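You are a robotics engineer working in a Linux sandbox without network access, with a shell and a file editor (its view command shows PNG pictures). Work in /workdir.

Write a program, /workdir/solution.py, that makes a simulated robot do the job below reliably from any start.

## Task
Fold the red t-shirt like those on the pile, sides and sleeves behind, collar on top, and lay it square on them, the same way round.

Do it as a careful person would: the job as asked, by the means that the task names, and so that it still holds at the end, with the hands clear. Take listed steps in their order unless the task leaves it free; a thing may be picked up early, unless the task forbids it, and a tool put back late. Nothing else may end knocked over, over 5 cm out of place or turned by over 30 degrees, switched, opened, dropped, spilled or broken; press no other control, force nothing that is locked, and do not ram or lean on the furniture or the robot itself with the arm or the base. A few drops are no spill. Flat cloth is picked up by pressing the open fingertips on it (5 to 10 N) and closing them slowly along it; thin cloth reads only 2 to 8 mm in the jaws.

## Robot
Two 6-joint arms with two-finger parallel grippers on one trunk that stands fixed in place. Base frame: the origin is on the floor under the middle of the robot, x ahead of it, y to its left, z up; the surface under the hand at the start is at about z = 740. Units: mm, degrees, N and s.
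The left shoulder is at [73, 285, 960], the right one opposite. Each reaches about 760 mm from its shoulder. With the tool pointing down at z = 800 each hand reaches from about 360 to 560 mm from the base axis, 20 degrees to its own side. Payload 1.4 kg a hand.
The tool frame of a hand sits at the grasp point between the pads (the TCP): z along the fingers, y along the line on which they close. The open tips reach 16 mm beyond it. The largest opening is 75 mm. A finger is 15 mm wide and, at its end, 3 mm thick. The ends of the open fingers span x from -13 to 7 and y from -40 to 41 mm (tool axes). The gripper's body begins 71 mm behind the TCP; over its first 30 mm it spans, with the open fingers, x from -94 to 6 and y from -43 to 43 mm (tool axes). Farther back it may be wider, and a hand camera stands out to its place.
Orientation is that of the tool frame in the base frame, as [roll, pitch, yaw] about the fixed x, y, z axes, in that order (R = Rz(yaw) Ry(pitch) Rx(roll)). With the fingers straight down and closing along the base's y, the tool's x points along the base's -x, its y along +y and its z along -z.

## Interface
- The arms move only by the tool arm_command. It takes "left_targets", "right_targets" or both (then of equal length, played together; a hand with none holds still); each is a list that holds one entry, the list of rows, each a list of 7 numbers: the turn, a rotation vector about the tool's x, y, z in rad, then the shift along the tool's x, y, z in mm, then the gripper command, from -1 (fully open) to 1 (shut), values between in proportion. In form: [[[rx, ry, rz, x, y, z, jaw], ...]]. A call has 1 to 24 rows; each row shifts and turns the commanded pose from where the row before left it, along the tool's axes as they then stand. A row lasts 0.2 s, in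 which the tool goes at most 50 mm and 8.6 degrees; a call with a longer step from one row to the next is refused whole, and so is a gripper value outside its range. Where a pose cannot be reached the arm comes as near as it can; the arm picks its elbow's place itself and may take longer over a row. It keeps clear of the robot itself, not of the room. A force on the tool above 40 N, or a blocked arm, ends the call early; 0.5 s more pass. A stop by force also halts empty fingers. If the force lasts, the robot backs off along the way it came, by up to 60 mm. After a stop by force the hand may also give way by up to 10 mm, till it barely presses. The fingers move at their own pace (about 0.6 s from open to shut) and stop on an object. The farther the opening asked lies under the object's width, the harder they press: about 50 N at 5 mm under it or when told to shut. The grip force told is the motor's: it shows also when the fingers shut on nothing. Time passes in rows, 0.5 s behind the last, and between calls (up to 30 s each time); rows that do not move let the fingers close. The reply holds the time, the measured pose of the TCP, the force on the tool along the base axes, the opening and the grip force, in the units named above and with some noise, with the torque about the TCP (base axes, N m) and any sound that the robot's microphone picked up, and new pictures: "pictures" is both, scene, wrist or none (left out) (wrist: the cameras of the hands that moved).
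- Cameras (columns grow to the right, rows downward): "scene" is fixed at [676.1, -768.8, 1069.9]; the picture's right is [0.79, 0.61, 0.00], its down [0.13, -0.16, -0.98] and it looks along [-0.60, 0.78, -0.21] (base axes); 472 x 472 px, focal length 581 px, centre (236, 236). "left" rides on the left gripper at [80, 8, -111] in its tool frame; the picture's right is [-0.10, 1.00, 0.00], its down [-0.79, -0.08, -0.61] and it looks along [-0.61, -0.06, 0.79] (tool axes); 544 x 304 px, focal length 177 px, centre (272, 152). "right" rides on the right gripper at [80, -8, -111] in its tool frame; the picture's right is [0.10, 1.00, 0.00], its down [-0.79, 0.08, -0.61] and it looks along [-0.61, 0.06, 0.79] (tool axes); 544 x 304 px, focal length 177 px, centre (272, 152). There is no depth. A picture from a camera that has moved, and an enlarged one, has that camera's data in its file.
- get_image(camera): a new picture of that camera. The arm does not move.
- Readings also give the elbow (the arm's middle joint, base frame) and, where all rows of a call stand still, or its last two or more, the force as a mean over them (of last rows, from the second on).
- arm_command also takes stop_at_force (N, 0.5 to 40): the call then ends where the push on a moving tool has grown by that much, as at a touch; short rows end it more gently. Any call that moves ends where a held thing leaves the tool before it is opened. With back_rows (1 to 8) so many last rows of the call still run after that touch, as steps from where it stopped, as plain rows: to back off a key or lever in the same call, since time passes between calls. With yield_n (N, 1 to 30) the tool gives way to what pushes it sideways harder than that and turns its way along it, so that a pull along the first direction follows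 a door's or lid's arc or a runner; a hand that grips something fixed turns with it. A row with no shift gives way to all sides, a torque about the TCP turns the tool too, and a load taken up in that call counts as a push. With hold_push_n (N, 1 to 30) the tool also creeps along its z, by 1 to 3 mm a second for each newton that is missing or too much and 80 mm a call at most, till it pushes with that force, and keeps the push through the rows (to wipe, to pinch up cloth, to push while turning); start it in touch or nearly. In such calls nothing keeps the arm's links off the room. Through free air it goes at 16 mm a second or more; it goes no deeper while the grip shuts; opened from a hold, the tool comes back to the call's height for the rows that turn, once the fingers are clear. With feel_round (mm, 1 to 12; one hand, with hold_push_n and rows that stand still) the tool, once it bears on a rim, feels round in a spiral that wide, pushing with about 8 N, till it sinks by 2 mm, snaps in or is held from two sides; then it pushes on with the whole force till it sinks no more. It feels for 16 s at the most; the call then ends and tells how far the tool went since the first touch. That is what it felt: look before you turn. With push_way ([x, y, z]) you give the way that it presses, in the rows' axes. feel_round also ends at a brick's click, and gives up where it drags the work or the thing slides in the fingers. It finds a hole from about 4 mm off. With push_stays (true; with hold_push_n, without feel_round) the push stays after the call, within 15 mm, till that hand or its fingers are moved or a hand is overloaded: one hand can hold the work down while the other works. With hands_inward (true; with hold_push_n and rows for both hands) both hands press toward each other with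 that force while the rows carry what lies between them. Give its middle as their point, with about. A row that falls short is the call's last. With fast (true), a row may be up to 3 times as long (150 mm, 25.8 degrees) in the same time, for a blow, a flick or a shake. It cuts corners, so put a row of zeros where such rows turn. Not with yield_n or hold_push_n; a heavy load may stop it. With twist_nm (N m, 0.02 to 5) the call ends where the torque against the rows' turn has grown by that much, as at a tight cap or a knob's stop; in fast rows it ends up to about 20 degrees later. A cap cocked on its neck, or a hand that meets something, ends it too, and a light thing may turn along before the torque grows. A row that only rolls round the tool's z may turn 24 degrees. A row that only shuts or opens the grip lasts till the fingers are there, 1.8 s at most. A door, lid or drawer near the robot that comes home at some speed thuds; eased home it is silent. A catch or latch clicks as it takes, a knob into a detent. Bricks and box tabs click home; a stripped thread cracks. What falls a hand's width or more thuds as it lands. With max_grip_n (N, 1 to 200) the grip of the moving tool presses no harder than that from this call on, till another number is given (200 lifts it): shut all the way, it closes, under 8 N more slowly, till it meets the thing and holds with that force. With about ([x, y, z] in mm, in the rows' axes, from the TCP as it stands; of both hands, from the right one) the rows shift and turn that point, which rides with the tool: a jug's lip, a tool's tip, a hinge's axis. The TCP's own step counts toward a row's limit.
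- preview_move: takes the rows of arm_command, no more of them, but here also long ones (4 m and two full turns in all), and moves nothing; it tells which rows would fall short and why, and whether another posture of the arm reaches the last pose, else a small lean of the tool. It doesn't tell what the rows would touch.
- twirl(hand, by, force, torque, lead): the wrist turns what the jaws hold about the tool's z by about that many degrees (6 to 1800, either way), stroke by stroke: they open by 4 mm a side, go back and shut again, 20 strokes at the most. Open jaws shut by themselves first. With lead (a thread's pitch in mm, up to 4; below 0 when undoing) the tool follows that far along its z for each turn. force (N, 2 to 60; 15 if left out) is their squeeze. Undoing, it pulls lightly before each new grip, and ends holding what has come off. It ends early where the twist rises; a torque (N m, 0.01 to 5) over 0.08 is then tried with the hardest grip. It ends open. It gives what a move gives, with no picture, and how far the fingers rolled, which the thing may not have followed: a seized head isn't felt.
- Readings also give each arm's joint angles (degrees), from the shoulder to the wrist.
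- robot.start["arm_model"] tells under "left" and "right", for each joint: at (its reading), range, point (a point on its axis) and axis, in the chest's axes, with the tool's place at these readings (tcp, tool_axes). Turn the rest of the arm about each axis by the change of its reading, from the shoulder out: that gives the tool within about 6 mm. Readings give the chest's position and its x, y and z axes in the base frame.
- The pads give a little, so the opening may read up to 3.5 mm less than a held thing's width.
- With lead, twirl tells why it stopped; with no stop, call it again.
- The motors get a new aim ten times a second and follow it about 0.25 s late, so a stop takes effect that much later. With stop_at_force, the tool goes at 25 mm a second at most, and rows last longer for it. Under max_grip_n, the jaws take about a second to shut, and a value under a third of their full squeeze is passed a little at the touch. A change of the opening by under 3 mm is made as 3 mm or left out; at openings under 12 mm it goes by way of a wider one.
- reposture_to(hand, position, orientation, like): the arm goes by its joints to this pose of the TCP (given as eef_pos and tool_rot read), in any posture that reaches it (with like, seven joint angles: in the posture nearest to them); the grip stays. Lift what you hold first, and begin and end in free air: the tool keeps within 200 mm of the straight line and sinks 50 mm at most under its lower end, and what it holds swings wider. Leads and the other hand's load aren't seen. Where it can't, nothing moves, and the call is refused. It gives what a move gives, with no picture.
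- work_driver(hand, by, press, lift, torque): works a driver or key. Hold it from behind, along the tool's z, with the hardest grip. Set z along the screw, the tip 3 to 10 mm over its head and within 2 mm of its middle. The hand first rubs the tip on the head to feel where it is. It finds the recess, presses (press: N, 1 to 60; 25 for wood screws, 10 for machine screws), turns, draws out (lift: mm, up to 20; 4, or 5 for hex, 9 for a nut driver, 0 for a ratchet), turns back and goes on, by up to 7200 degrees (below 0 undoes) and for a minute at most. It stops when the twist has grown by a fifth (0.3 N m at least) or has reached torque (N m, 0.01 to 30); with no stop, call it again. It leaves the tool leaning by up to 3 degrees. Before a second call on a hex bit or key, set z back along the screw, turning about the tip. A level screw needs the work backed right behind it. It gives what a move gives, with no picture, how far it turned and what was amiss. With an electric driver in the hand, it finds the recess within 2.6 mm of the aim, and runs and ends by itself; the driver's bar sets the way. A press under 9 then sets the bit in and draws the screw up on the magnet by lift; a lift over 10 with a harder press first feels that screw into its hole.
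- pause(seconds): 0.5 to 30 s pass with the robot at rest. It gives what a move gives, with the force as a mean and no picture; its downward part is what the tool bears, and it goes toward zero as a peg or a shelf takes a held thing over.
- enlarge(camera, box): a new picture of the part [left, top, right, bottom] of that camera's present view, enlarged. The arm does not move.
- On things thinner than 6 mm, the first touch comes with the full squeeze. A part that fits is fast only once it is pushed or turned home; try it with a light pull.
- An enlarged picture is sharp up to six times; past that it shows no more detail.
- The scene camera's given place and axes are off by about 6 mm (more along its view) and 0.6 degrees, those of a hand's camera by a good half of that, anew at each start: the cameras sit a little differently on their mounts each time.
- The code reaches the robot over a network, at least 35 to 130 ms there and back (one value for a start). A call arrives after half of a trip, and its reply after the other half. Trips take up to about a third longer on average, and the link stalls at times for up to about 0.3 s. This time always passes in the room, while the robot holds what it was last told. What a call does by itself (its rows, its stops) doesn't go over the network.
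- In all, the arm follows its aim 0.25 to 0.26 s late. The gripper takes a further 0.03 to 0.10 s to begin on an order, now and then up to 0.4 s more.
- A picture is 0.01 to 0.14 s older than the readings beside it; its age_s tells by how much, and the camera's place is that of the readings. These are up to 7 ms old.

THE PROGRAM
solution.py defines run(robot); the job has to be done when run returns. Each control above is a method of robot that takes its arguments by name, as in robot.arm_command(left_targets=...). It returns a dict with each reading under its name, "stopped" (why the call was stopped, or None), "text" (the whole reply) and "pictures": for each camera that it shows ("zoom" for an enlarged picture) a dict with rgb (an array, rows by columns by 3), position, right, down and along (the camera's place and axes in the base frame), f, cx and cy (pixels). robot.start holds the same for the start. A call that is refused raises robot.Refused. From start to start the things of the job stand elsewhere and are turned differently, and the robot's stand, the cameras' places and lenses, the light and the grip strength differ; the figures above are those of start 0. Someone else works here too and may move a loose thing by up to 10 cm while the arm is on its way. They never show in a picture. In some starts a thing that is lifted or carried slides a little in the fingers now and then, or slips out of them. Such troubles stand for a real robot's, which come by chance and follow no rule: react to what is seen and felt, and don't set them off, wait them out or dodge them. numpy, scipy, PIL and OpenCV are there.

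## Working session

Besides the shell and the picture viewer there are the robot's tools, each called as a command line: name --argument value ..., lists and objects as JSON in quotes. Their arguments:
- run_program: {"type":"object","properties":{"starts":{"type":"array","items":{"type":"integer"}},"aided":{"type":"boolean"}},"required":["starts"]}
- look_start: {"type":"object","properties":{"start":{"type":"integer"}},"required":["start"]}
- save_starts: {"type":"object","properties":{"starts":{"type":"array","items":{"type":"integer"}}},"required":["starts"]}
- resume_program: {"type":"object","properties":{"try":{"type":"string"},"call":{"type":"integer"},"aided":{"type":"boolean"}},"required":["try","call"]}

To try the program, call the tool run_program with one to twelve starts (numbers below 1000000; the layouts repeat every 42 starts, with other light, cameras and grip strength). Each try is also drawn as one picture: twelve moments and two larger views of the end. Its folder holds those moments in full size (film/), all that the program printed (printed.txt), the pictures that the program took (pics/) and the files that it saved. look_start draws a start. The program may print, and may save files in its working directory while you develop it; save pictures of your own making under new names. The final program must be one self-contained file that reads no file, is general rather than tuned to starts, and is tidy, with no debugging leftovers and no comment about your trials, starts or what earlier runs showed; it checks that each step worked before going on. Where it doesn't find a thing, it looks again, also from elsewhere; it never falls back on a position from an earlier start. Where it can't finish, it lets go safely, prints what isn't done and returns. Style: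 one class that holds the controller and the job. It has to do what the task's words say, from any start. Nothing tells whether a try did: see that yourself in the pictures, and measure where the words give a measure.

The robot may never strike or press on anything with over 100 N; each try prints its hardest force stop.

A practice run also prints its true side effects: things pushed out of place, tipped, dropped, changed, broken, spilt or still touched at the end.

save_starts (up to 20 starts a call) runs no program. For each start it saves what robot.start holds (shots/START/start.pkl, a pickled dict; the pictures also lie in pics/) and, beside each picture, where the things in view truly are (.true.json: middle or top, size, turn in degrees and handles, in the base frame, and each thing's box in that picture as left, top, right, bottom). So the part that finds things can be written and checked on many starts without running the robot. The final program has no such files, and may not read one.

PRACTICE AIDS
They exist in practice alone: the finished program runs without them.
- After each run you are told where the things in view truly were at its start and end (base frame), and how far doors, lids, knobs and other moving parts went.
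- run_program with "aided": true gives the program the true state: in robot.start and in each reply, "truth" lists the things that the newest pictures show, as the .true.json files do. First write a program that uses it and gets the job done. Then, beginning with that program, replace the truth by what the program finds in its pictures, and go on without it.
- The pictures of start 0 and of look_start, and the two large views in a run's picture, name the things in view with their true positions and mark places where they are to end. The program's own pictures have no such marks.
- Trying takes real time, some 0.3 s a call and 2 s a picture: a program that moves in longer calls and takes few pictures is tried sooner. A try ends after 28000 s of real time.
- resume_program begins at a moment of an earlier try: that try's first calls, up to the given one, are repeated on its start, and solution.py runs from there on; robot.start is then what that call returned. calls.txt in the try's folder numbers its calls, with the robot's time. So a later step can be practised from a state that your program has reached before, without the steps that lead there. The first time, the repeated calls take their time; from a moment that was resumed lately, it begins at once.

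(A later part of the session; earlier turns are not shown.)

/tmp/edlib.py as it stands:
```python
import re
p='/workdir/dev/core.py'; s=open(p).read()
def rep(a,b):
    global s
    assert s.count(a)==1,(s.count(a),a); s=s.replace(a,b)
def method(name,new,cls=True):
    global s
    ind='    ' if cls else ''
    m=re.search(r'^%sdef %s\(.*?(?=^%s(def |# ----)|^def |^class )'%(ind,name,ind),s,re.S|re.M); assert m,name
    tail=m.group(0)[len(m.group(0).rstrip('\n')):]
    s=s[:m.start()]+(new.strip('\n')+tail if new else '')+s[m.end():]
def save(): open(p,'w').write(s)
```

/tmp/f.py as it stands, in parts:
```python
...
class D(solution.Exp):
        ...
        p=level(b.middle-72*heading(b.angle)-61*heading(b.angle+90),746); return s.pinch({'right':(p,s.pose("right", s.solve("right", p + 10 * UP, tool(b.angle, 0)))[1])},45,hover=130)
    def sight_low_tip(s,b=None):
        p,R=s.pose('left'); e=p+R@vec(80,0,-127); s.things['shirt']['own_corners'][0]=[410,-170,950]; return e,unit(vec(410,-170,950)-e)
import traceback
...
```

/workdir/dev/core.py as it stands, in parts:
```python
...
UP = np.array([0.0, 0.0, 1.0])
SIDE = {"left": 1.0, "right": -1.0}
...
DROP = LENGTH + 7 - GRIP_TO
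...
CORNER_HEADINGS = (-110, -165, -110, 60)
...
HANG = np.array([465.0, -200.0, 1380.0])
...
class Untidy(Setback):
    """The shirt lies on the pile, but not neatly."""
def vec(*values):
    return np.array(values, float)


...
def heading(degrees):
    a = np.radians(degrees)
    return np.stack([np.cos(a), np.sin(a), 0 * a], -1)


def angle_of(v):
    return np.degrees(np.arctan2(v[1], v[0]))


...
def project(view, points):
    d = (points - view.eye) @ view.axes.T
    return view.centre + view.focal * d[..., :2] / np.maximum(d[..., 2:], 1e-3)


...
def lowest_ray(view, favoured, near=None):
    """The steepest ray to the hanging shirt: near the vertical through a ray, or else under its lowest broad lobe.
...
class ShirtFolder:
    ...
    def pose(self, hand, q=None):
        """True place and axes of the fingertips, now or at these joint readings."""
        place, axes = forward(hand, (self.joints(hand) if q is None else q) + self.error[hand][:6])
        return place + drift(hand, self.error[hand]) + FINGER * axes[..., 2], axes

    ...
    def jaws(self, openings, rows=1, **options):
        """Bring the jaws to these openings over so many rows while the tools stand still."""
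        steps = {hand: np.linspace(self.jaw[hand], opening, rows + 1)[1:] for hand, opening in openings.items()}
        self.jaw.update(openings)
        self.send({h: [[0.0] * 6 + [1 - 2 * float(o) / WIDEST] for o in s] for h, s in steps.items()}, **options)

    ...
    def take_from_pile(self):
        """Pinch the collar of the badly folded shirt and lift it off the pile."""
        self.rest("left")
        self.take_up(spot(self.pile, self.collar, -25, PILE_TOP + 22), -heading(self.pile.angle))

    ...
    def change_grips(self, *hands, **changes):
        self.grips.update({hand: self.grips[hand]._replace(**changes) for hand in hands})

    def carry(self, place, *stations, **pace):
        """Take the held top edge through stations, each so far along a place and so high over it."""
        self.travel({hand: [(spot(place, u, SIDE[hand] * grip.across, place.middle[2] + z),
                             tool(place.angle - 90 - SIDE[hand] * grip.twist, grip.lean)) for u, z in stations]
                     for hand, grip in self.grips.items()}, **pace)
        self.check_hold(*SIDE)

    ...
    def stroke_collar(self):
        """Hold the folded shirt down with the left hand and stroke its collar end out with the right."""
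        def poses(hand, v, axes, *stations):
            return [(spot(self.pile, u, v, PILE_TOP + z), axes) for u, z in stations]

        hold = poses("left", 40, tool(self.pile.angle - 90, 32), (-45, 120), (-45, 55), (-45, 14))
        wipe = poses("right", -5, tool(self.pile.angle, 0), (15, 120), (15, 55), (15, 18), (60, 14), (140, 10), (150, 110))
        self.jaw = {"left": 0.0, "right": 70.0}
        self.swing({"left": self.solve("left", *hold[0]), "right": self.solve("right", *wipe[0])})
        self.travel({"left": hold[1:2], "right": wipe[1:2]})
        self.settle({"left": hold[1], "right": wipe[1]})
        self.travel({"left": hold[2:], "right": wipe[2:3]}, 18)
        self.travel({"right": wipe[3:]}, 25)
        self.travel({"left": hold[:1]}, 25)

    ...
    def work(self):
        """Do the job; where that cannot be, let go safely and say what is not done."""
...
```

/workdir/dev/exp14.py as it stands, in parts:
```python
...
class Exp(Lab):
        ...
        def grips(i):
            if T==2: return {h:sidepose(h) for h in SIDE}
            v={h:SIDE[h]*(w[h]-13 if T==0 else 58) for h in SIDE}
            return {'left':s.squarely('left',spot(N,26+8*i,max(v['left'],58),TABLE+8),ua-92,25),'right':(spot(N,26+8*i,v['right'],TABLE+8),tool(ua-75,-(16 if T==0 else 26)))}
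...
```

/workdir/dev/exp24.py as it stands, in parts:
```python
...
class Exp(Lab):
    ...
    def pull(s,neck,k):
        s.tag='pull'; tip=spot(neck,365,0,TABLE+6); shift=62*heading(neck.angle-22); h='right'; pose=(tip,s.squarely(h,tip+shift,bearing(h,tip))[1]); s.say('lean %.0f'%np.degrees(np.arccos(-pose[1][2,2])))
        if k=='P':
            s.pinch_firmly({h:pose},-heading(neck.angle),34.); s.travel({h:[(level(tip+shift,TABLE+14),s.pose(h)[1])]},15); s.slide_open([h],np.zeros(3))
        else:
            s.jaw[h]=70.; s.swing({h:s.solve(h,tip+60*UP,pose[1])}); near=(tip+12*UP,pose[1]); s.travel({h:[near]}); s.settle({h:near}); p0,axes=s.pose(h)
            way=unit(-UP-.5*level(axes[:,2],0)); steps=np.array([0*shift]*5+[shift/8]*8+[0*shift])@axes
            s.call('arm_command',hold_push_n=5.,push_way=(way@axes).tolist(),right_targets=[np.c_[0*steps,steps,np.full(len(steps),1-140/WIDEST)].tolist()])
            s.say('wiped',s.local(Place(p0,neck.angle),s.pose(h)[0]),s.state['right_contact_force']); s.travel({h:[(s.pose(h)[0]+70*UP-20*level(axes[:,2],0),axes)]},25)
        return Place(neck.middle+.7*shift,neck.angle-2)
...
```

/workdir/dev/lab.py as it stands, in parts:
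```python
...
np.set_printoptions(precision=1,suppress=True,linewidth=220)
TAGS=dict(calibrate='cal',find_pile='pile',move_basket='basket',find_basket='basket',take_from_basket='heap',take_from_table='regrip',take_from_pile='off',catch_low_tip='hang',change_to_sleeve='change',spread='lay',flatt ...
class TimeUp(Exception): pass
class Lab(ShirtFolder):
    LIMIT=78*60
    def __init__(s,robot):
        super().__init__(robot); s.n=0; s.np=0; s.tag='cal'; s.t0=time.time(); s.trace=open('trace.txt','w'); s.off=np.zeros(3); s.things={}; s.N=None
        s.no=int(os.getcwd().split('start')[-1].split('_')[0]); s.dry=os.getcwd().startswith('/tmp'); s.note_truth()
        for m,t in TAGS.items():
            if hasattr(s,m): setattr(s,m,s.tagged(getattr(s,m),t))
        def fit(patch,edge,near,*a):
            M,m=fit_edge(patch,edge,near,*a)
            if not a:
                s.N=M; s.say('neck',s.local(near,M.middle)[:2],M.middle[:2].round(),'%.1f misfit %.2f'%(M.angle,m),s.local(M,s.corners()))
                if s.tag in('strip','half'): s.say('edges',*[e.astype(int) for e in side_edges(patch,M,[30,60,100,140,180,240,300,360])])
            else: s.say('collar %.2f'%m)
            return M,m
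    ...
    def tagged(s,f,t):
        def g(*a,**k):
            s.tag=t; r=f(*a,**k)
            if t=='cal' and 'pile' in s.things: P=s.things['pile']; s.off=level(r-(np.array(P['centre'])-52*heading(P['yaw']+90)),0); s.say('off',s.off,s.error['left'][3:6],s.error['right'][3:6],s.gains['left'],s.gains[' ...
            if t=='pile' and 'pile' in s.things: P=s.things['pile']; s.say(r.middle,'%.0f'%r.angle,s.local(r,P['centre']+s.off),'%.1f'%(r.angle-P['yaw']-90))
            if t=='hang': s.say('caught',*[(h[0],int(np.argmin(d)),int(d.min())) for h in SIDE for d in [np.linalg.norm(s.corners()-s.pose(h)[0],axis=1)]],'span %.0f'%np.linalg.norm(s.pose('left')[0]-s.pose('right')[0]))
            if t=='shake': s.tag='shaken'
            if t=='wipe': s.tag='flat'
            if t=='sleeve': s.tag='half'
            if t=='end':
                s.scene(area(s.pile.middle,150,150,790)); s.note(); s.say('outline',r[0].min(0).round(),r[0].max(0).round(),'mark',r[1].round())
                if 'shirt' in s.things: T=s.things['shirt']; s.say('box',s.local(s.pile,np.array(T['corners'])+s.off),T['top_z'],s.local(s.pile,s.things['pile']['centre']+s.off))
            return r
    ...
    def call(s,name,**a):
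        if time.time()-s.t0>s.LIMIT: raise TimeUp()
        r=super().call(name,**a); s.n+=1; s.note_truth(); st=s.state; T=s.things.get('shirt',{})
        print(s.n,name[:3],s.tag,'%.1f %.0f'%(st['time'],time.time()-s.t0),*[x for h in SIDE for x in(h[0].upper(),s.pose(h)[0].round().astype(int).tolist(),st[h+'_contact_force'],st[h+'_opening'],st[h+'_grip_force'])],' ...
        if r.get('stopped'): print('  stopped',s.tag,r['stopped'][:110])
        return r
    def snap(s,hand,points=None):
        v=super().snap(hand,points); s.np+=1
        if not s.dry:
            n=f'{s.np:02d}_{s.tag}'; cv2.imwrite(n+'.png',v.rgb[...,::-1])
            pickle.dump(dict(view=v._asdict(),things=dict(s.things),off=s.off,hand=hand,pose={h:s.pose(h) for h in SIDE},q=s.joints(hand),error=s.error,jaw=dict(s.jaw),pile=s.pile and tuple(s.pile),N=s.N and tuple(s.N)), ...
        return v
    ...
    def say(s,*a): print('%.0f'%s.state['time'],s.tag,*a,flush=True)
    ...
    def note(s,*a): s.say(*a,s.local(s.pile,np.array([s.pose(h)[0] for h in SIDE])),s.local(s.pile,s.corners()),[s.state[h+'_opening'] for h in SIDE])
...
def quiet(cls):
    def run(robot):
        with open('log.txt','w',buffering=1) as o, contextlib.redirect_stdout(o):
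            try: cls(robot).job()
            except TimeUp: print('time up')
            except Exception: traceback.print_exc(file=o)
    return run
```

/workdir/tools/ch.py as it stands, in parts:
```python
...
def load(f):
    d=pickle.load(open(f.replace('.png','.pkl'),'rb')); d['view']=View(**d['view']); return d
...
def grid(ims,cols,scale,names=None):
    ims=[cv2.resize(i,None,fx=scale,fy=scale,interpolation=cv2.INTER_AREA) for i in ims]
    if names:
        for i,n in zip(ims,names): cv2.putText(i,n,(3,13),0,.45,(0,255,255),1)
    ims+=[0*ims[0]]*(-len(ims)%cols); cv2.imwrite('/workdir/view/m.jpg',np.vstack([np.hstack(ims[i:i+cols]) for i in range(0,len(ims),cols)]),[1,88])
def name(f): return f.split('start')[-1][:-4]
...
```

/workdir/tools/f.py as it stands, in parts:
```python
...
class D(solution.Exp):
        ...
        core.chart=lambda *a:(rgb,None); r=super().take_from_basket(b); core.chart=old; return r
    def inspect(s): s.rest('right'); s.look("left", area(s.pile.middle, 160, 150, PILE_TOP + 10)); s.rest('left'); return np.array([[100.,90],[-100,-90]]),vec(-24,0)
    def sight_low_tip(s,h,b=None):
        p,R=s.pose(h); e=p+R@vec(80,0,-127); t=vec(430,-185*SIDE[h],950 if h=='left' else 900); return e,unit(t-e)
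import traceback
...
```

View /workdir/view/m.jpg

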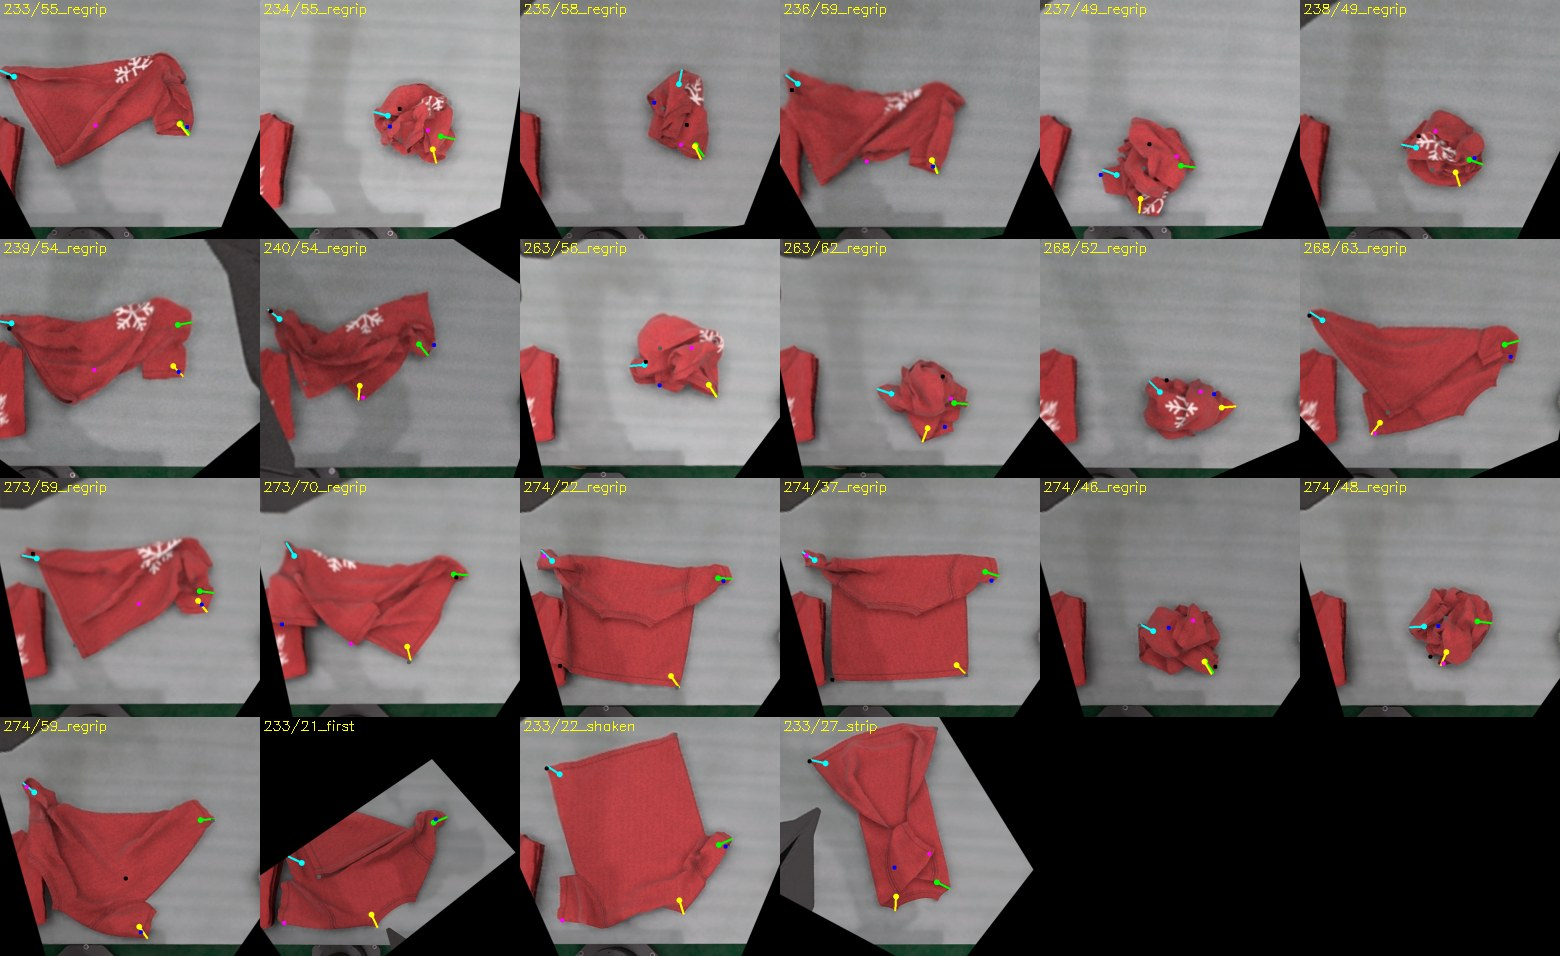

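```bash
cd /workdir; grep -E "caught|Beginning|first" runs/027_start274/log.txt | cut -c1-150; ls runs/027_start274/*hang.png | tr '\n' ' ' | sed 's#runs/027_start274/##g'; cat > /tmp/h.py <<'EOF'
import sys,glob; sys.path[:0]=['/workdir/dev','/workdir/tools']
from ch import *
ims=[];names=[]
for f in sys.argv[1:]:
    d=load(f); v=d['view']; im=np.ascontiguousarray(v.rgb[...,::-1]); T=d['things']['shirt']
    for i,c in enumerate(T['own_corners']):
        p=project(v,np.array(c)+d['off']); cv2.circle(im,(int(np.clip(p[0],-99,999)),int(np.clip(p[1],-99,999))),4,[(0,0,0),(90,90,90),(255,0,0),(255,0,255)][i],-1)
    r=lowest_ray(v,heading(angle_of(HANG-v.eye)-90))
    if r is not None: p=project(v,v.eye+200*r); cv2.circle(im,(int(p[0]),int(p[1])),7,(0,255,0),1)
    print(name(f),(np.array(T['own_corners'])+d['off']).round().astype(int).tolist())
    ims.append(np.ascontiguousarray(im[:,100:444])); names.append(name(f))
grid(ims,4,1,names)
EOF
python3 -W ignore /tmp/h.py runs/027_start274/{18,20,24,26}_hang.pkl
```

```text
138 hang caught ('l', 3, 24) ('r', 2, 2) span 390
159 first neck [-1, 71] [ 246. -359.] 3.7 misfit 1.94 [[60, 220, 47], [-10, -54, 2], [237, -181, 2], [323, 241, 1], [157, 53, 13]]
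Beginning anew: the shirt does not lie as it should.
210 hang caught ('l', 3, 20) ('r', 2, 13) span 440
230 hang caught ('l', 3, 12) ('r', 2, 12) span 397
252 first neck [-9, -27] [ 293. -445.] 29.7 misfit 1.45 [[109, 260, 2], [-39, -22, 3], [127, -186, 2], [397, 167, 4], [177, 53, 12]]
Beginning anew: the shirt does not lie as it should.
301 hang caught ('l', 1, 42) ('r', 3, 10) span 473
Beginning anew: stopped in row 2 (left hand): the arm was blocked.
Beginning anew: no shirt hangs from the hand.
404 hang caught ('l', 3, 37) ('r', 1, 87) span 398
426 hang caught ('l', 3, 32) ('r', 1, 22) span 392
449 first neck [47, -62] [ 359. -443.] 49.6 misfit 2.21 [[77, 70, 3], [9, -169, 5], [-34, 145, 8], [398, 58, 7], [197, 201, 34]]
Beginning anew: the shirt does not lie as it should.
498 hang caught ('l', 4, 46) ('r', 1, 14) span 433
17_hang.png 18_hang.png 19_hang.png 20_hang.png 23_hang.png 24_hang.png 25_hang.png 26_hang.png 27_hang.png 28_hang.png 29_hang.png 30_hang.png 31_hang.png 32_hang.png 33_hang.png 34_hang.png 35_hang.png 38_hang.png 39_hang.png 40_hang.png 41_hang.png 42_hang.png 43_hang.png 44_hang.png 45_hang.png 47_hang.png 49_hang.png 50_hang.png 51_hang.png 52_hang.png 53_hang.png 54_hang.png 55_hang.png 56_hang.png 57_hang.png 60_hang.png 61_hang.png 62_hang.png 63_hang.png 64_hang.png 65_hang.png 274/18_hang [[544, -188, 965], [552, -142, 1127], [465, -195, 1372], [466, -220, 971]]
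274/20_hang [[542, -186, 965], [553, -142, 1128], [465, -195, 1373], [463, -214, 970]]
274/24_hang [[494, -229, 912], [549, -165, 1080], [469, -202, 1369], [442, -136, 930]]
274/26_hang [[500, -256, 915], [554, -168, 1081], [469, -202, 1369], [451, -161, 927]]
```

View /workdir/view/m.jpg

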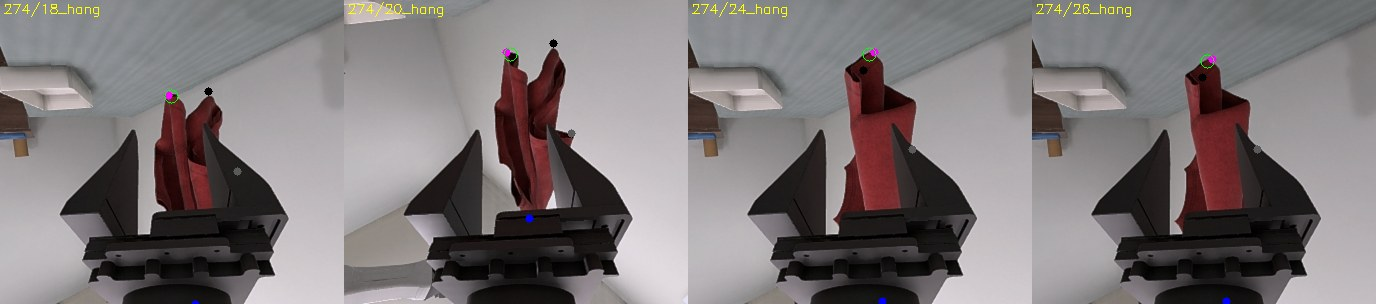

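```bash
cd /workdir; cat > /tmp/e3.py <<'EOF'
import sys; sys.path.insert(0,'/tmp')
import edlib; from edlib import rep,method,save
rep('CORNER_HEADINGS = (-110, -165, -110, 60)','CORNER_HEADINGS = (-110, -110, 60, -165)')
rep('''                    self.take_from_pile()
''','''                    self.take_from_pile()
                    headings = chain([-140], cycle(CORNER_HEADINGS))
''')
rep('from itertools import cycle, product','from itertools import chain, cycle, product')
rep('toward = 120 if isinstance(setback, FaceUp) else None if on_pile else next(headings)','toward = 120 if isinstance(setback, FaceUp) else next(headings)')
save()
EOF
python3 /tmp/e3.py
python3 - <<'EOF'
p='/workdir/dev/lab.py'; s=open(p).read()
s=s.replace("change_to_sleeve='change',","").replace("tuck='tuck',","stroke_collar='stroke',")
s=s.replace("'mark',r[1].round())","'mark',r[1].round(),'rough %.2f'%r[2])")
s=s.replace("            if not a:\n","            if len(a)<2:\n")
s=s.replace("LIMIT=78*60","LIMIT=92*60")
open(p,'w').write(s)
p='/workdir/tools/f.py'; s=open(p).read()
s=s.replace("vec(-24,0)\n","vec(-24,0),.1\n").replace("def sight_low_tip(s,h,b=None):\n        p,R","def sight_low_tip(s,b=None):\n        h='left'; p,R")
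open(p,'w').write(s)
EOF
cat > dev/exp26.py <<'EOF'
import sys; sys.path.insert(0,'/workdir/dev')
from lab import *
STARTS=(241,242,243,244,245,246,247,248,249,250,273,274)
class Done(Exception): pass
class Exp(Lab):
    def job(s):
        i=STARTS.index(s.no) if s.no in STARTS else s.no%12
        s.tw=(25,0)[i%2]; s.depth=(-13,-8)[i//2%2]; s.sl=(55,85)[(i//4+i)%2]; s.say('PLAN twist',s.tw,'depth',s.depth,'sleeve',s.sl); s.packets=0
        try: s.work()
        except Done: s.say('DONE')
    def take_top(s,*a): super().take_top(*a); s.say('grips',[(int(g.twist),g.lean) for g in s.grips.values()])
    def let_go(s,shifts,opening=32.,rise=6.):
        if s.tag=='sleeve' and rise==1. and shifts['right'][1]<0: shifts={'right':shifts['right']*s.sl/55}
        super().let_go(shifts,opening,rise)
    def lay_lower_half(s):
        s.change_grips("left", twist=35, lean=53); s.change_grips("right", twist=40, lean=-40)
        s.carry(s.pile,(13,DROP+42),gently=True); s.call('pause',seconds=.7)
        if not s.dry: s.snap('right')
        s.note('HANG')
        s.carry(s.pile,*[(u,DROP-z) for u,z in ((3,4),(-52,24),(-109,62),(-148,115),(-152,165))],step=28)
        s.note('LAND')
    def lay_upper_half(s):
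        s.change_grips("left", twist=25, lean=32); s.change_grips("right", twist=25, lean=-14)
        if s.tw==25: s.carry(s.pile,(-148,168),(-67,140),(1,85),(32,48),(28,30),step=28)
        else:
            s.carry(s.pile,(-148,168),(-67,140),(1,85),step=28); s.change_grips(*SIDE,twist=s.tw); s.carry(s.pile,(32,48),(28,30),step=28)
        if not s.dry: s.snap('right')
        s.note('UPPER')
    def release(s):
        s.jaws({hand:30. for hand in SIDE})
        ahead,poses=heading(s.pile.angle),{hand:s.pose(hand) for hand in SIDE}
        s.travel({hand:[(tip+u*ahead+z*UP,axes) for u,z in ((25,-3),(60,s.depth),(110,s.depth-2))]+[(tip+125*ahead-100*axes[:,2],axes)] for hand,(tip,axes) in poses.items()},25)
        s.note('RELEASED')
    def travel(s,*a,**k):
        super().travel(*a,**k)
        if s.tag=='stroke': s.note(s.state['left_contact_force'],s.state['right_contact_force'])
    def check_packet(s):
        s.packets+=1
        with suppress(Untidy): s.inspect()
        s.stroke_collar(); s.inspect(); raise Untidy('test')
    def shake_out(s,*a):
        if s.packets: raise Done()
        super().shake_out(*a)
run=quiet(Exp)
EOF
cp dev/exp26.py solution.py; python3 -W ignore tools/f.py 241 242 243 244 245 246 247 248 249 250 273 274 | grep -oE "===== .{0,48}|FAKE.*|Error.*|Not done.*|Beginning.*|SHORT.*|DONE"
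```

```text
===== 241 [354.0, -16.0, 771.0] -5.0 0 cal PLAN twist 
FAKE shake {'right table': -1}
FAKE stroke {'hands': -16}
FAKE stroke {'hands': -16}
FAKE stroke {'hands': -16}
FAKE stroke {'hands': -15}
Beginning anew: test.
DONE
===== t 314
===== 242 [347.0, 2.0, 771.0] 5.0 0 cal PLAN twist 0 d
FAKE shake {'right table': -1}
FAKE stroke {'hands': -16}
FAKE stroke {'hands': -16}
FAKE stroke {'hands': -16}
FAKE stroke {'hands': -15}
Beginning anew: test.
DONE
===== t 295
===== 243 [349.0, -28.0, 771.0] 4.0 0 cal PLAN twist 2
FAKE shake {'right table': -1}
FAKE stroke {'hands': -16}
FAKE stroke {'hands': -16}
FAKE stroke {'hands': -16}
FAKE stroke {'hands': -15}
Beginning anew: test.
DONE
===== t 303
===== 244 [358.0, -9.0, 771.0] -3.0 0 cal PLAN twist 0
FAKE shake {'right table': -1}
FAKE stroke {'hands': -16}
FAKE stroke {'hands': -16}
FAKE stroke {'hands': -16}
FAKE stroke {'hands': -15}
Beginning anew: test.
DONE
===== t 296
===== 245 [364.0, -43.0, 771.0] 7.0 0 cal PLAN twist 2
FAKE shake {'right table': -1}
FAKE stroke {'hands': -16}
FAKE stroke {'hands': -16}
FAKE stroke {'hands': -16}
FAKE stroke {'hands': -15}
Beginning anew: test.
DONE
===== t 316
===== 246 [361.0, 0.0, 771.0] -1.0 0 cal PLAN twist 0 
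FAKE shake {'right table': -1}
FAKE stroke {'hands': -16}
FAKE stroke {'hands': -16}
FAKE stroke {'hands': -16}
FAKE stroke {'hands': -15}
Beginning anew: test.
DONE
===== t 302
===== 247 [357.0, -12.0, 771.0] 9.0 0 cal PLAN twist 2
FAKE shake {'right table': -1}
FAKE stroke {'hands': -16}
FAKE stroke {'hands': -16}
FAKE stroke {'hands': -16}
FAKE stroke {'hands': -15}
Beginning anew: test.
DONE
===== t 319
===== 248 [347.0, -21.0, 771.0] 6.0 0 cal PLAN twist 0
FAKE shake {'right table': -1}
FAKE stroke {'hands': -16}
FAKE stroke {'hands': -16}
FAKE stroke {'hands': -16}
FAKE stroke {'hands': -15}
Beginning anew: test.
DONE
===== t 323
===== 249 [347.0, -18.0, 771.0] 4.0 0 cal PLAN twist 2
FAKE shake {'right table': -1}
FAKE stroke {'hands': -16}
FAKE stroke {'hands': -16}
FAKE stroke {'hands': -16}
FAKE stroke {'hands': -15}
Beginning anew: test.
DONE
===== t 316
===== 250 [352.0, 2.0, 771.0] -3.0 0 cal PLAN twist 0 
FAKE shake {'right table': -1}
FAKE stroke {'hands': -16}
FAKE stroke {'hands': -16}
FAKE stroke {'hands': -16}
FAKE stroke {'hands': -15}
Beginning anew: test.
DONE
===== t 302
===== 273 [364.0, -70.0, 771.0] 6.0 0 cal PLAN twist 2
FAKE shake {'left pile': -3, 'right table': -1}
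FAKE stroke {'hands': -16}
FAKE stroke {'hands': -16}
FAKE stroke {'hands': -16}
FAKE stroke {'hands': -15}
Beginning anew: test.
DONE
===== t 317
===== 274 [343.0, -64.0, 771.0] 5.0 0 cal PLAN twist 0
FAKE shake {'right table': -1}
FAKE stroke {'hands': -16}
FAKE stroke {'hands': -16}
FAKE stroke {'hands': -16}
FAKE stroke {'hands': -16}
Beginning anew: test.
DONE
===== t 318
```

```bash
cd /workdir; sed -i 's/hold = poses("left", 40, tool(self.pile.angle - 90, 32)/hold = poses(40, tool(self.pile.angle - 90, 50)/; s/wipe = poses("right", -5, tool(self.pile.angle, 0)/wipe = poses(-5, tool(self.pile.angle, -15)/; s/def poses(hand, v, axes, \*stations)/def poses(v, axes, *stations)/' dev/core.py; cat dev/dry.py | head -50; python3 -W ignore tools/f.py 241 242 247 273 274 | grep -E "stroke|FAKE|Error|Not done" | cut -c1-110
```

```text
"""kinematic dry run of solution.Exp: checks rows, reach and clearances"""
import sys,os,json,pickle; sys.path[:0]=['/workdir/dev','/workdir']
import solution,core
from core import *
def spheres(p,R):
    L=[(0,0,0,10),(0,0,-35,25),(-15,20,-86,24),(-15,-20,-86,24),(-72,20,-86,24),(-72,-20,-86,24),(80,0,-111,22),(-44,0,-140,40)]
    L=np.array(L,float); return p+L[:,:3]@R.T,L[:,3]
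def slack(q): return min((q-LOW).min(),(HIGH-q).min(),q[2]-BEND-12)
class Fake:
    class Refused(Exception): pass
    def __init__(s,n):
        s.start=pickle.load(open(f'/workdir/shots/{n%42}/start.pkl','rb')); T={}
        for c in ['left','right']:
            for t in json.load(open(f'/workdir/shots/{n%42}/pics/000_{c}.true.json'))['things']: T[(t['name'],tuple(t['centre']))]=t
        s.start['truth']=list(T.values()); s.st=dict(s.start); s.job=None
    def P(s,h): return np.array(s.st[h+'_eef_pos'],float),Rotation.from_euler('xyz',s.st[h+'_tool_rot'],degrees=True).as_matrix()
    def arm_command(s,left_targets=None,right_targets=None,**kw):
        T={h:t[0] for h,t in(('left',left_targets),('right',right_targets)) if t}; n=len(next(iter(T.values()))); assert n<=24 and all(len(t)==n for t in T.values())
        P={h:s.P(h) for h in SIDE}; bad={}
        def flag(k,v):
            if v<0: bad[k]=min(bad.get(k,0),round(v))
        pile=s.job.things['pile']
        for i in range(n):
            for h,t in T.items():
                r=np.array(t[i]); assert np.linalg.norm(r[3:6])<=50 and np.degrees(np.linalg.norm(r[:3]))<=8.6 and abs(r[6])<=1,r
                p,R=P[h]; P[h]=p,R=(p+R@r[3:6],R@Rotation.from_rotvec(r[:3]).as_matrix()); flag(h+' limit',slack(inverse(h,p,R))+.5)
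                c,rad=spheres(p,R); flag(h+' table',min((c[:,2]-rad-740)[c[:,0]>180],default=1)); flag(h+' body',min((c[:,0]-rad-95)[(abs(c[:,1])<400)&(c[:,2]<960)&(c[:,2]>760)],default=1))
                d=(c-pile['centre'])@turn(UP,pile['yaw']); flag(h+' pile',(np.linalg.norm(np.maximum(np.c_[abs(d[:,:2])-[95,115],c[:,2]-782],0),axis=1)-rad).min())
            (a,ra),(b,rb)=spheres(*P['left']),spheres(*P['right']); flag('hands',(np.linalg.norm(a[:,None]-b,axis=2)-ra[:,None]-rb).min()-8)
        if bad: print('FAKE',s.job.tag,bad)
        for h,t in T.items():
            p,R=P[h]
            if kw.get("hold_push_n"): p=p-12*UP
            s.st[h+'_eef_pos']=p.round(1).tolist(); s.st[h+'_tool_rot']=Rotation.from_matrix(R).as_euler('xyz',degrees=True).round(3).tolist(); s.st[h+'_opening']=max(4,(1-t[-1][6])*37.5)
        s.st['time']+=0.2*n+0.6; return dict(s.st,stopped=None)
    def pause(s,seconds): s.st['time']+=seconds; return dict(s.st,stopped=None)
FAKE shake {'right table': -1}
233 stroke [-0.1, 0.2, 0.3] [-0.7, 0.4, 0.2] [[-45, 40, 55], [15, -5, 55]] [[157, -242, -34], [145, -313, -34]
234 stroke [-0.1, 0.2, 0.3] [-0.7, 0.4, 0.2] [[-45, 40, 14], [15, -5, 18]] [[157, -242, -34], [145, -313, -34]
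236 stroke [-0.1, 0.2, 0.3] [-0.7, 0.4, 0.2] [[-45, 40, 14], [150, -5, 110]] [[157, -242, -34], [145, -313, -3
238 stroke [-0.1, 0.2, 0.3] [-0.7, 0.4, 0.2] [[-45, 40, 120], [150, -5, 110]] [[157, -242, -34], [145, -313, -
FAKE shake {'right table': -1}
213 stroke [0.6, -0.1, -0.2] [0.4, 0.6, 0.5] [[-45, 40, 55], [15, -5, 55]] [[66, -248, -34], [78, -320, -34], 
214 stroke [0.6, -0.1, -0.2] [0.4, 0.6, 0.5] [[-45, 40, 14], [15, -5, 18]] [[66, -248, -34], [78, -320, -34], 
216 stroke [0.6, -0.1, -0.2] [0.4, 0.6, 0.5] [[-45, 40, 14], [150, -5, 110]] [[66, -248, -34], [78, -320, -34]
218 stroke [0.6, -0.1, -0.2] [0.4, 0.6, 0.5] [[-45, 40, 120], [150, -5, 110]] [[66, -248, -34], [78, -320, -34
FAKE shake {'right table': -1}
237 stroke [-1.0, 0.2, -0.7] [0.8, -0.6, -0.2] [[-45, 40, 55], [15, -5, 55]] [[59, -243, -34], [60, -315, -34]
238 stroke [-1.0, 0.2, -0.7] [0.8, -0.6, -0.2] [[-45, 40, 14], [15, -5, 18]] [[59, -243, -34], [60, -315, -34]
240 stroke [-1.0, 0.2, -0.7] [0.8, -0.6, -0.2] [[-45, 40, 14], [150, -5, 110]] [[59, -243, -34], [60, -315, -3
242 stroke [-1.0, 0.2, -0.7] [0.8, -0.6, -0.2] [[-45, 40, 120], [150, -5, 110]] [[59, -243, -34], [60, -315, -
FAKE shake {'left pile': -3, 'right table': -1}
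236 stroke [-0.8, 0.0, 0.0] [0.1, 0.9, 1.0] [[-45, 40, 55], [15, -5, 55]] [[28, -197, -34], [20, -269, -34], [
237 stroke [-0.8, 0.0, 0.0] [0.1, 0.9, 1.0] [[-45, 40, 14], [15, -5, 18]] [[28, -197, -34], [20, -269, -34], [
240 stroke [-0.8, 0.0, 0.0] [0.1, 0.9, 1.0] [[-45, 40, 14], [150, -5, 110]] [[28, -197, -34], [20, -269, -34],
241 stroke [-0.8, 0.0, 0.0] [0.1, 0.9, 1.0] [[-45, 40, 120], [150, -5, 110]] [[28, -197, -34], [20, -269, -34]
FAKE shake {'right table': -1}
238 stroke [0.5, -0.8, 0.6] [0.3, 0.0, 0.2] [[-45, 40, 55], [15, -5, 55]] [[68, -197, -34], [54, -268, -34], [
239 stroke [0.5, -0.8, 0.6] [0.3, 0.0, 0.2] [[-45, 40, 14], [15, -5, 18]] [[68, -197, -34], [54, -268, -34], [
242 stroke [0.5, -0.8, 0.6] [0.3, 0.0, 0.2] [[-45, 40, 14], [150, -5, 110]] [[68, -197, -34], [54, -268, -34],
243 stroke [0.5, -0.8, 0.6] [0.3, 0.0, 0.2] [[-45, 40, 120], [150, -5, 110]] [[68, -197, -34], [54, -268, -34]
```

run_program --starts '[241,242,243,244,245,246,247,248,249,250,273,274]' --aided true

```text
start 241: the program ran to its end; ended at 586 s after 327 calls; force stops 0; side effects: none; picture: runs/028_start241/film.png
truly, at the start (base frame, mm): red t-shirt middle [465.0, -341.0, 776.0], its own corners (two of the hem, then the upper outer ends) [[490.0, -266.0, 745.0], [471.0, -336.0, 745.0], [355.0, -350.0, 745.0], [557.0, -319.0, 745.0]], the middle of its top edge [412.0, -411.0, 749.0], 21% lying open; folded red t-shirt middle [354.0, -16.0, 771.0], turned -95.0 degrees; folded red t-shirt middle [364.0, -18.0, 750.0], turned -98.0 degrees; shirt basket middle [457.0, -335.0, 780.0], turned 158.0 degrees
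truly, at the end (base frame, mm): red t-shirt middle [438.0, -298.0, 748.0], its own corners (two of the hem, then the upper outer ends) [[531.0, -61.0, 742.0], [332.0, -263.0, 755.0], [472.0, -507.0, 742.0], [291.0, -136.0, 745.0]], the middle of its top edge [323.0, -397.0, 742.0], 54% lying open; folded red t-shirt middle [354.0, -16.0, 771.0], turned -95.0 degrees; folded red t-shirt middle [364.0, -18.0, 750.0], turned -98.0 degrees
truly, parts that move: room light switch turns from -12 (shut) to 12 (open) degrees: 12 at the start, 12 to 12 on the way, 12 at the end

start 242: the program ran to its end; ended at 507 s after 294 calls; force stops 0; side effects: none; picture: runs/028_start242/film.png
truly, at the start (base frame, mm): red t-shirt middle [451.0, -322.0, 776.0], its own corners (two of the hem, then the upper outer ends) [[435.0, -244.0, 745.0], [453.0, -314.0, 745.0], [360.0, -384.0, 745.0], [519.0, -257.0, 745.0]], the middle of its top edge [439.0, -409.0, 749.0], 21% lying open; shirt basket middle [441.0, -320.0, 780.0], turned -172.0 degrees; folded red t-shirt middle [347.0, 2.0, 771.0], turned -85.0 degrees; folded red t-shirt middle [359.0, 10.0, 750.0], turned -87.0 degrees
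truly, at the end (base frame, mm): red t-shirt middle [438.0, -289.0, 747.0], its own corners (two of the hem, then the upper outer ends) [[586.0, -53.0, 747.0], [376.0, -209.0, 747.0], [459.0, -514.0, 745.0], [256.0, -152.0, 743.0]], the middle of its top edge [318.0, -405.0, 742.0], 64% lying open; folded red t-shirt middle [347.0, 2.0, 771.0], turned -85.0 degrees; folded red t-shirt middle [359.0, 10.0, 750.0], turned -87.0 degrees
truly, parts that move: room light switch turns from -12 (shut) to 12 (open) degrees: 12 at the start, 12 to 12 on the way, 12 at the end

start 243: the program ran to its end; ended at 618 s after 354 calls; force stops 0; side effects: none; picture: runs/028_start243/film.png
truly, at the start (base frame, mm): red t-shirt middle [389.0, -297.0, 776.0], its own corners (two of the hem, then the upper outer ends) [[379.0, -219.0, 745.0], [392.0, -290.0, 745.0], [295.0, -354.0, 745.0], [462.0, -237.0, 745.0]], the middle of its top edge [372.0, -383.0, 749.0], 20% lying open; folded red t-shirt middle [349.0, -28.0, 771.0], turned -86.0 degrees; folded red t-shirt middle [361.0, -21.0, 750.0], turned -88.0 degrees; shirt basket middle [380.0, -295.0, 780.0], turned -176.0 degrees
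truly, at the end (base frame, mm): red t-shirt middle [445.0, -301.0, 748.0], its own corners (two of the hem, then the upper outer ends) [[563.0, -59.0, 758.0], [320.0, -229.0, 749.0], [413.0, -531.0, 741.0], [314.0, -169.0, 748.0]], the middle of its top edge [356.0, -420.0, 742.0], 54% lying open; folded red t-shirt middle [349.0, -28.0, 771.0], turned -86.0 degrees; folded red t-shirt middle [361.0, -21.0, 750.0], turned -88.0 degrees
truly, parts that move: room light switch turns from -12 (shut) to 12 (open) degrees: 12 at the start, 12 to 12 on the way, 12 at the end

start 244: the program ran to its end; ended at 500 s after 296 calls; force stops 0; side effects: none; picture: runs/028_start244/film.png
truly, at the start (base frame, mm): red t-shirt middle [453.0, -323.0, 776.0], its own corners (two of the hem, then the upper outer ends) [[469.0, -245.0, 745.0], [458.0, -317.0, 745.0], [345.0, -346.0, 745.0], [541.0, -290.0, 745.0]], the middle of its top edge [408.0, -399.0, 749.0], 20% lying open; folded red t-shirt middle [358.0, -9.0, 771.0], turned -93.0 degrees; folded red t-shirt middle [368.0, -9.0, 750.0], turned -95.0 degrees; shirt basket middle [444.0, -318.0, 780.0], turned 165.0 degrees
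truly, at the end (base frame, mm): red t-shirt middle [420.0, -270.0, 747.0], its own corners (two of the hem, then the upper outer ends) [[566.0, -48.0, 759.0], [330.0, -228.0, 755.0], [489.0, -510.0, 763.0], [257.0, -112.0, 750.0]], the middle of its top edge [297.0, -367.0, 742.0], 64% lying open; folded red t-shirt middle [358.0, -10.0, 771.0], turned -93.0 degrees; folded red t-shirt middle [368.0, -9.0, 750.0], turned -95.0 degrees
truly, parts that move: room light switch turns from -12 (shut) to 12 (open) degrees: 12 at the start, 12 to 12 on the way, 12 at the end

start 245: the program ran to its end; ended at 541 s after 309 calls; force stops 1, the hardest at 40 N; side effects: none; picture: runs/028_start245/film.png
truly, at the start (base frame, mm): red t-shirt middle [425.0, -319.0, 776.0], its own corners (two of the hem, then the upper outer ends) [[418.0, -240.0, 745.0], [428.0, -312.0, 745.0], [328.0, -372.0, 745.0], [500.0, -262.0, 745.0]], the middle of its top edge [404.0, -404.0, 749.0], 20% lying open; folded red t-shirt middle [364.0, -43.0, 771.0], turned -83.0 degrees; folded red t-shirt middle [375.0, -33.0, 750.0], turned -85.0 degrees; shirt basket middle [416.0, -317.0, 780.0], turned -178.0 degrees
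truly, at the end (base frame, mm): red t-shirt middle [427.0, -314.0, 746.0], its own corners (two of the hem, then the upper outer ends) [[319.0, -274.0, 742.0], [569.0, -73.0, 751.0], [272.0, -168.0, 753.0], [471.0, -561.0, 741.0]], the middle of its top edge [305.0, -411.0, 742.0], 61% lying open; folded red t-shirt middle [364.0, -43.0, 771.0], turned -83.0 degrees; folded red t-shirt middle [375.0, -33.0, 750.0], turned -85.0 degrees
truly, parts that move: room light switch turns from -12 (shut) to 12 (open) degrees: 12 at the start, 12 to 12 on the way, 12 at the end

start 246: the program ran to its end; ended at 749 s after 422 calls; force stops 0; side effects: none; picture: runs/028_start246/film.png
truly, at the start (base frame, mm): red t-shirt middle [416.0, -276.0, 776.0], its own corners (two of the hem, then the upper outer ends) [[417.0, -197.0, 745.0], [420.0, -269.0, 745.0], [314.0, -317.0, 745.0], [497.0, -227.0, 745.0]], the middle of its top edge [386.0, -358.0, 749.0], 21% lying open; folded red t-shirt middle [361.0, 0.0, 771.0], turned -91.0 degrees; folded red t-shirt middle [371.0, 2.0, 750.0], turned -93.0 degrees; shirt basket middle [407.0, -272.0, 780.0], turned 176.0 degrees
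truly, at the end (base frame, mm): red t-shirt middle [484.0, -241.0, 754.0], its own corners (two of the hem, then the upper outer ends) [[451.0, -424.0, 776.0], [540.0, -348.0, 742.0], [575.0, -107.0, 756.0], [317.0, -244.0, 751.0]], the middle of its top edge [520.0, -106.0, 742.0], 41% lying open; folded red t-shirt middle [362.0, 0.0, 771.0], turned -91.0 degrees; folded red t-shirt middle [372.0, 2.0, 750.0], turned -93.0 degrees
truly, parts that move: room light switch turns from -12 (shut) to 12 (open) degrees: 12 at the start, 12 to 12 on the way, 12 at the end

start 247: the program ran to its end; ended at 645 s after 379 calls; force stops 0; side effects: none; picture: runs/028_start247/film.png
truly, at the start (base frame, mm): red t-shirt middle [463.0, -330.0, 776.0], its own corners (two of the hem, then the upper outer ends) [[454.0, -251.0, 745.0], [466.0, -322.0, 745.0], [368.0, -384.0, 745.0], [537.0, -270.0, 745.0]], the middle of its top edge [444.0, -415.0, 749.0], 21% lying open; folded red t-shirt middle [357.0, -12.0, 771.0], turned -81.0 degrees; folded red t-shirt middle [368.0, 0.0, 750.0], turned -83.0 degrees; shirt basket middle [453.0, -327.0, 780.0], turned -177.0 degrees
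truly, at the end (base frame, mm): red t-shirt middle [485.0, -324.0, 755.0], its own corners (two of the hem, then the upper outer ends) [[554.0, -85.0, 752.0], [566.0, -180.0, 768.0], [486.0, -476.0, 766.0], [331.0, -309.0, 747.0]], the middle of its top edge [464.0, -513.0, 755.0], 36% lying open; folded red t-shirt middle [357.0, -12.0, 771.0], turned -81.0 degrees; folded red t-shirt middle [368.0, 0.0, 750.0], turned -83.0 degrees
truly, parts that move: room light switch turns from -12 (shut) to 12 (open) degrees: 12 at the start, 12 to 12 on the way, 12 at the end

start 248: the program ran to its end; ended at 497 s after 293 calls; force stops 0; side effects: none; picture: runs/028_start248/film.png
truly, at the start (base frame, mm): red t-shirt middle [450.0, -309.0, 776.0], its own corners (two of the hem, then the upper outer ends) [[425.0, -234.0, 745.0], [452.0, -302.0, 745.0], [368.0, -383.0, 745.0], [510.0, -236.0, 745.0]], the middle of its top edge [450.0, -397.0, 749.0], 21% lying open; folded red t-shirt middle [347.0, -21.0, 771.0], turned -84.0 degrees; folded red t-shirt middle [359.0, -12.0, 750.0], turned -86.0 degrees; shirt basket middle [440.0, -309.0, 780.0], turned -165.0 degrees
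truly, at the end (base frame, mm): red t-shirt middle [412.0, -285.0, 748.0], its own corners (two of the hem, then the upper outer ends) [[542.0, -47.0, 758.0], [349.0, -211.0, 753.0], [459.0, -518.0, 744.0], [256.0, -153.0, 741.0]], the middle of its top edge [304.0, -403.0, 743.0], 64% lying open; folded red t-shirt middle [347.0, -21.0, 771.0], turned -84.0 degrees; folded red t-shirt middle [359.0, -12.0, 750.0], turned -86.0 degrees
truly, parts that move: room light switch turns from -12 (shut) to 12 (open) degrees: 12 at the start, 12 to 12 on the way, 12 at the end

start 249: the program ran to its end; ended at 695 s after 414 calls; force stops 0; side effects: none; picture: runs/028_start249/film.png
truly, at the start (base frame, mm): red t-shirt middle [391.0, -300.0, 776.0], its own corners (two of the hem, then the upper outer ends) [[379.0, -221.0, 745.0], [394.0, -292.0, 745.0], [298.0, -359.0, 745.0], [462.0, -237.0, 745.0]], the middle of its top edge [377.0, -386.0, 749.0], 20% lying open; shirt basket middle [382.0, -297.0, 780.0], turned -174.0 degrees; folded red t-shirt middle [347.0, -18.0, 771.0], turned -86.0 degrees; folded red t-shirt middle [359.0, -11.0, 750.0], turned -88.0 degrees
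truly, at the end (base frame, mm): red t-shirt middle [473.0, -248.0, 752.0], its own corners (two of the hem, then the upper outer ends) [[404.0, -450.0, 742.0], [380.0, -384.0, 744.0], [552.0, -134.0, 741.0], [336.0, -225.0, 746.0]], the middle of its top edge [504.0, -115.0, 742.0], 47% lying open; folded red t-shirt middle [347.0, -18.0, 771.0], turned -86.0 degrees; folded red t-shirt middle [359.0, -11.0, 750.0], turned -88.0 degrees
truly, parts that move: room light switch turns from -12 (shut) to 12 (open) degrees: 12 at the start, 12 to 12 on the way, 12 at the end

start 250: the program ran to its end; ended at 574 s after 330 calls; force stops 0; side effects: none; picture: runs/028_start250/film.png
truly, at the start (base frame, mm): red t-shirt middle [393.0, -348.0, 776.0], its own corners (two of the hem, then the upper outer ends) [[387.0, -269.0, 745.0], [396.0, -341.0, 745.0], [294.0, -398.0, 745.0], [469.0, -293.0, 745.0]], the middle of its top edge [369.0, -432.0, 749.0], 20% lying open; folded red t-shirt middle [352.0, 2.0, 771.0], turned -93.0 degrees; shirt basket middle [383.0, -345.0, 780.0], turned -180.0 degrees; folded red t-shirt middle [362.0, 3.0, 750.0], turned -95.0 degrees
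truly, at the end (base frame, mm): red t-shirt middle [427.0, -287.0, 746.0], its own corners (two of the hem, then the upper outer ends) [[581.0, -44.0, 747.0], [323.0, -232.0, 750.0], [470.0, -536.0, 741.0], [264.0, -137.0, 742.0]], the middle of its top edge [310.0, -396.0, 744.0], 61% lying open; folded red t-shirt middle [352.0, 2.0, 771.0], turned -92.0 degrees; folded red t-shirt middle [362.0, 3.0, 750.0], turned -95.0 degrees
truly, parts that move: room light switch turns from -12 (shut) to 12 (open) degrees: 12 at the start, 12 to 12 on the way, 12 at the end

start 273: the program ran to its end; ended at 514 s after 298 calls; force stops 0; side effects: none; picture: runs/028_start273/film.png
truly, at the start (base frame, mm): red t-shirt middle [408.0, -347.0, 776.0], its own corners (two of the hem, then the upper outer ends) [[413.0, -268.0, 745.0], [412.0, -341.0, 745.0], [304.0, -383.0, 745.0], [491.0, -303.0, 745.0]], the middle of its top edge [373.0, -428.0, 749.0], 21% lying open; folded red t-shirt middle [364.0, -70.0, 771.0], turned -84.0 degrees; shirt basket middle [399.0, -343.0, 780.0], turned 173.0 degrees; folded red t-shirt middle [376.0, -61.0, 750.0], turned -86.0 degrees
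truly, at the end (base frame, mm): red t-shirt middle [430.0, -354.0, 750.0], its own corners (two of the hem, then the upper outer ends) [[561.0, -128.0, 748.0], [399.0, -267.0, 755.0], [418.0, -563.0, 752.0], [247.0, -247.0, 751.0]], the middle of its top edge [351.0, -484.0, 755.0], 57% lying open; folded red t-shirt middle [364.0, -70.0, 771.0], turned -84.0 degrees; folded red t-shirt middle [376.0, -61.0, 750.0], turned -86.0 degrees
truly, parts that move: room light switch turns from -12 (shut) to 12 (open) degrees: 12 at the start, 12 to 12 on the way, 12 at the end

start 274: the program ran to its end; ended at 609 s after 332 calls; force stops 0; side effects: none; picture: runs/028_start274/film.png
truly, at the start (base frame, mm): red t-shirt middle [415.0, -337.0, 776.0], its own corners (two of the hem, then the upper outer ends) [[428.0, -259.0, 745.0], [420.0, -331.0, 745.0], [308.0, -364.0, 745.0], [502.0, -300.0, 745.0]], the middle of its top edge [374.0, -414.0, 749.0], 21% lying open; folded red t-shirt middle [343.0, -64.0, 771.0], turned -85.0 degrees; folded red t-shirt middle [355.0, -57.0, 750.0], turned -88.0 degrees; shirt basket middle [407.0, -332.0, 780.0], turned 167.0 degrees
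truly, at the end (base frame, mm): red t-shirt middle [437.0, -343.0, 747.0], its own corners (two of the hem, then the upper outer ends) [[545.0, -108.0, 747.0], [349.0, -304.0, 750.0], [480.0, -602.0, 752.0], [308.0, -164.0, 745.0]], the middle of its top edge [294.0, -422.0, 748.0], 61% lying open; folded red t-shirt middle [343.0, -64.0, 771.0], turned -85.0 degrees; folded red t-shirt middle [355.0, -57.0, 750.0], turned -88.0 degrees
truly, parts that move: room light switch turns from -12 (shut) to 12 (open) degrees: 12 at the start, 12 to 12 on the way, 12 at the end
```

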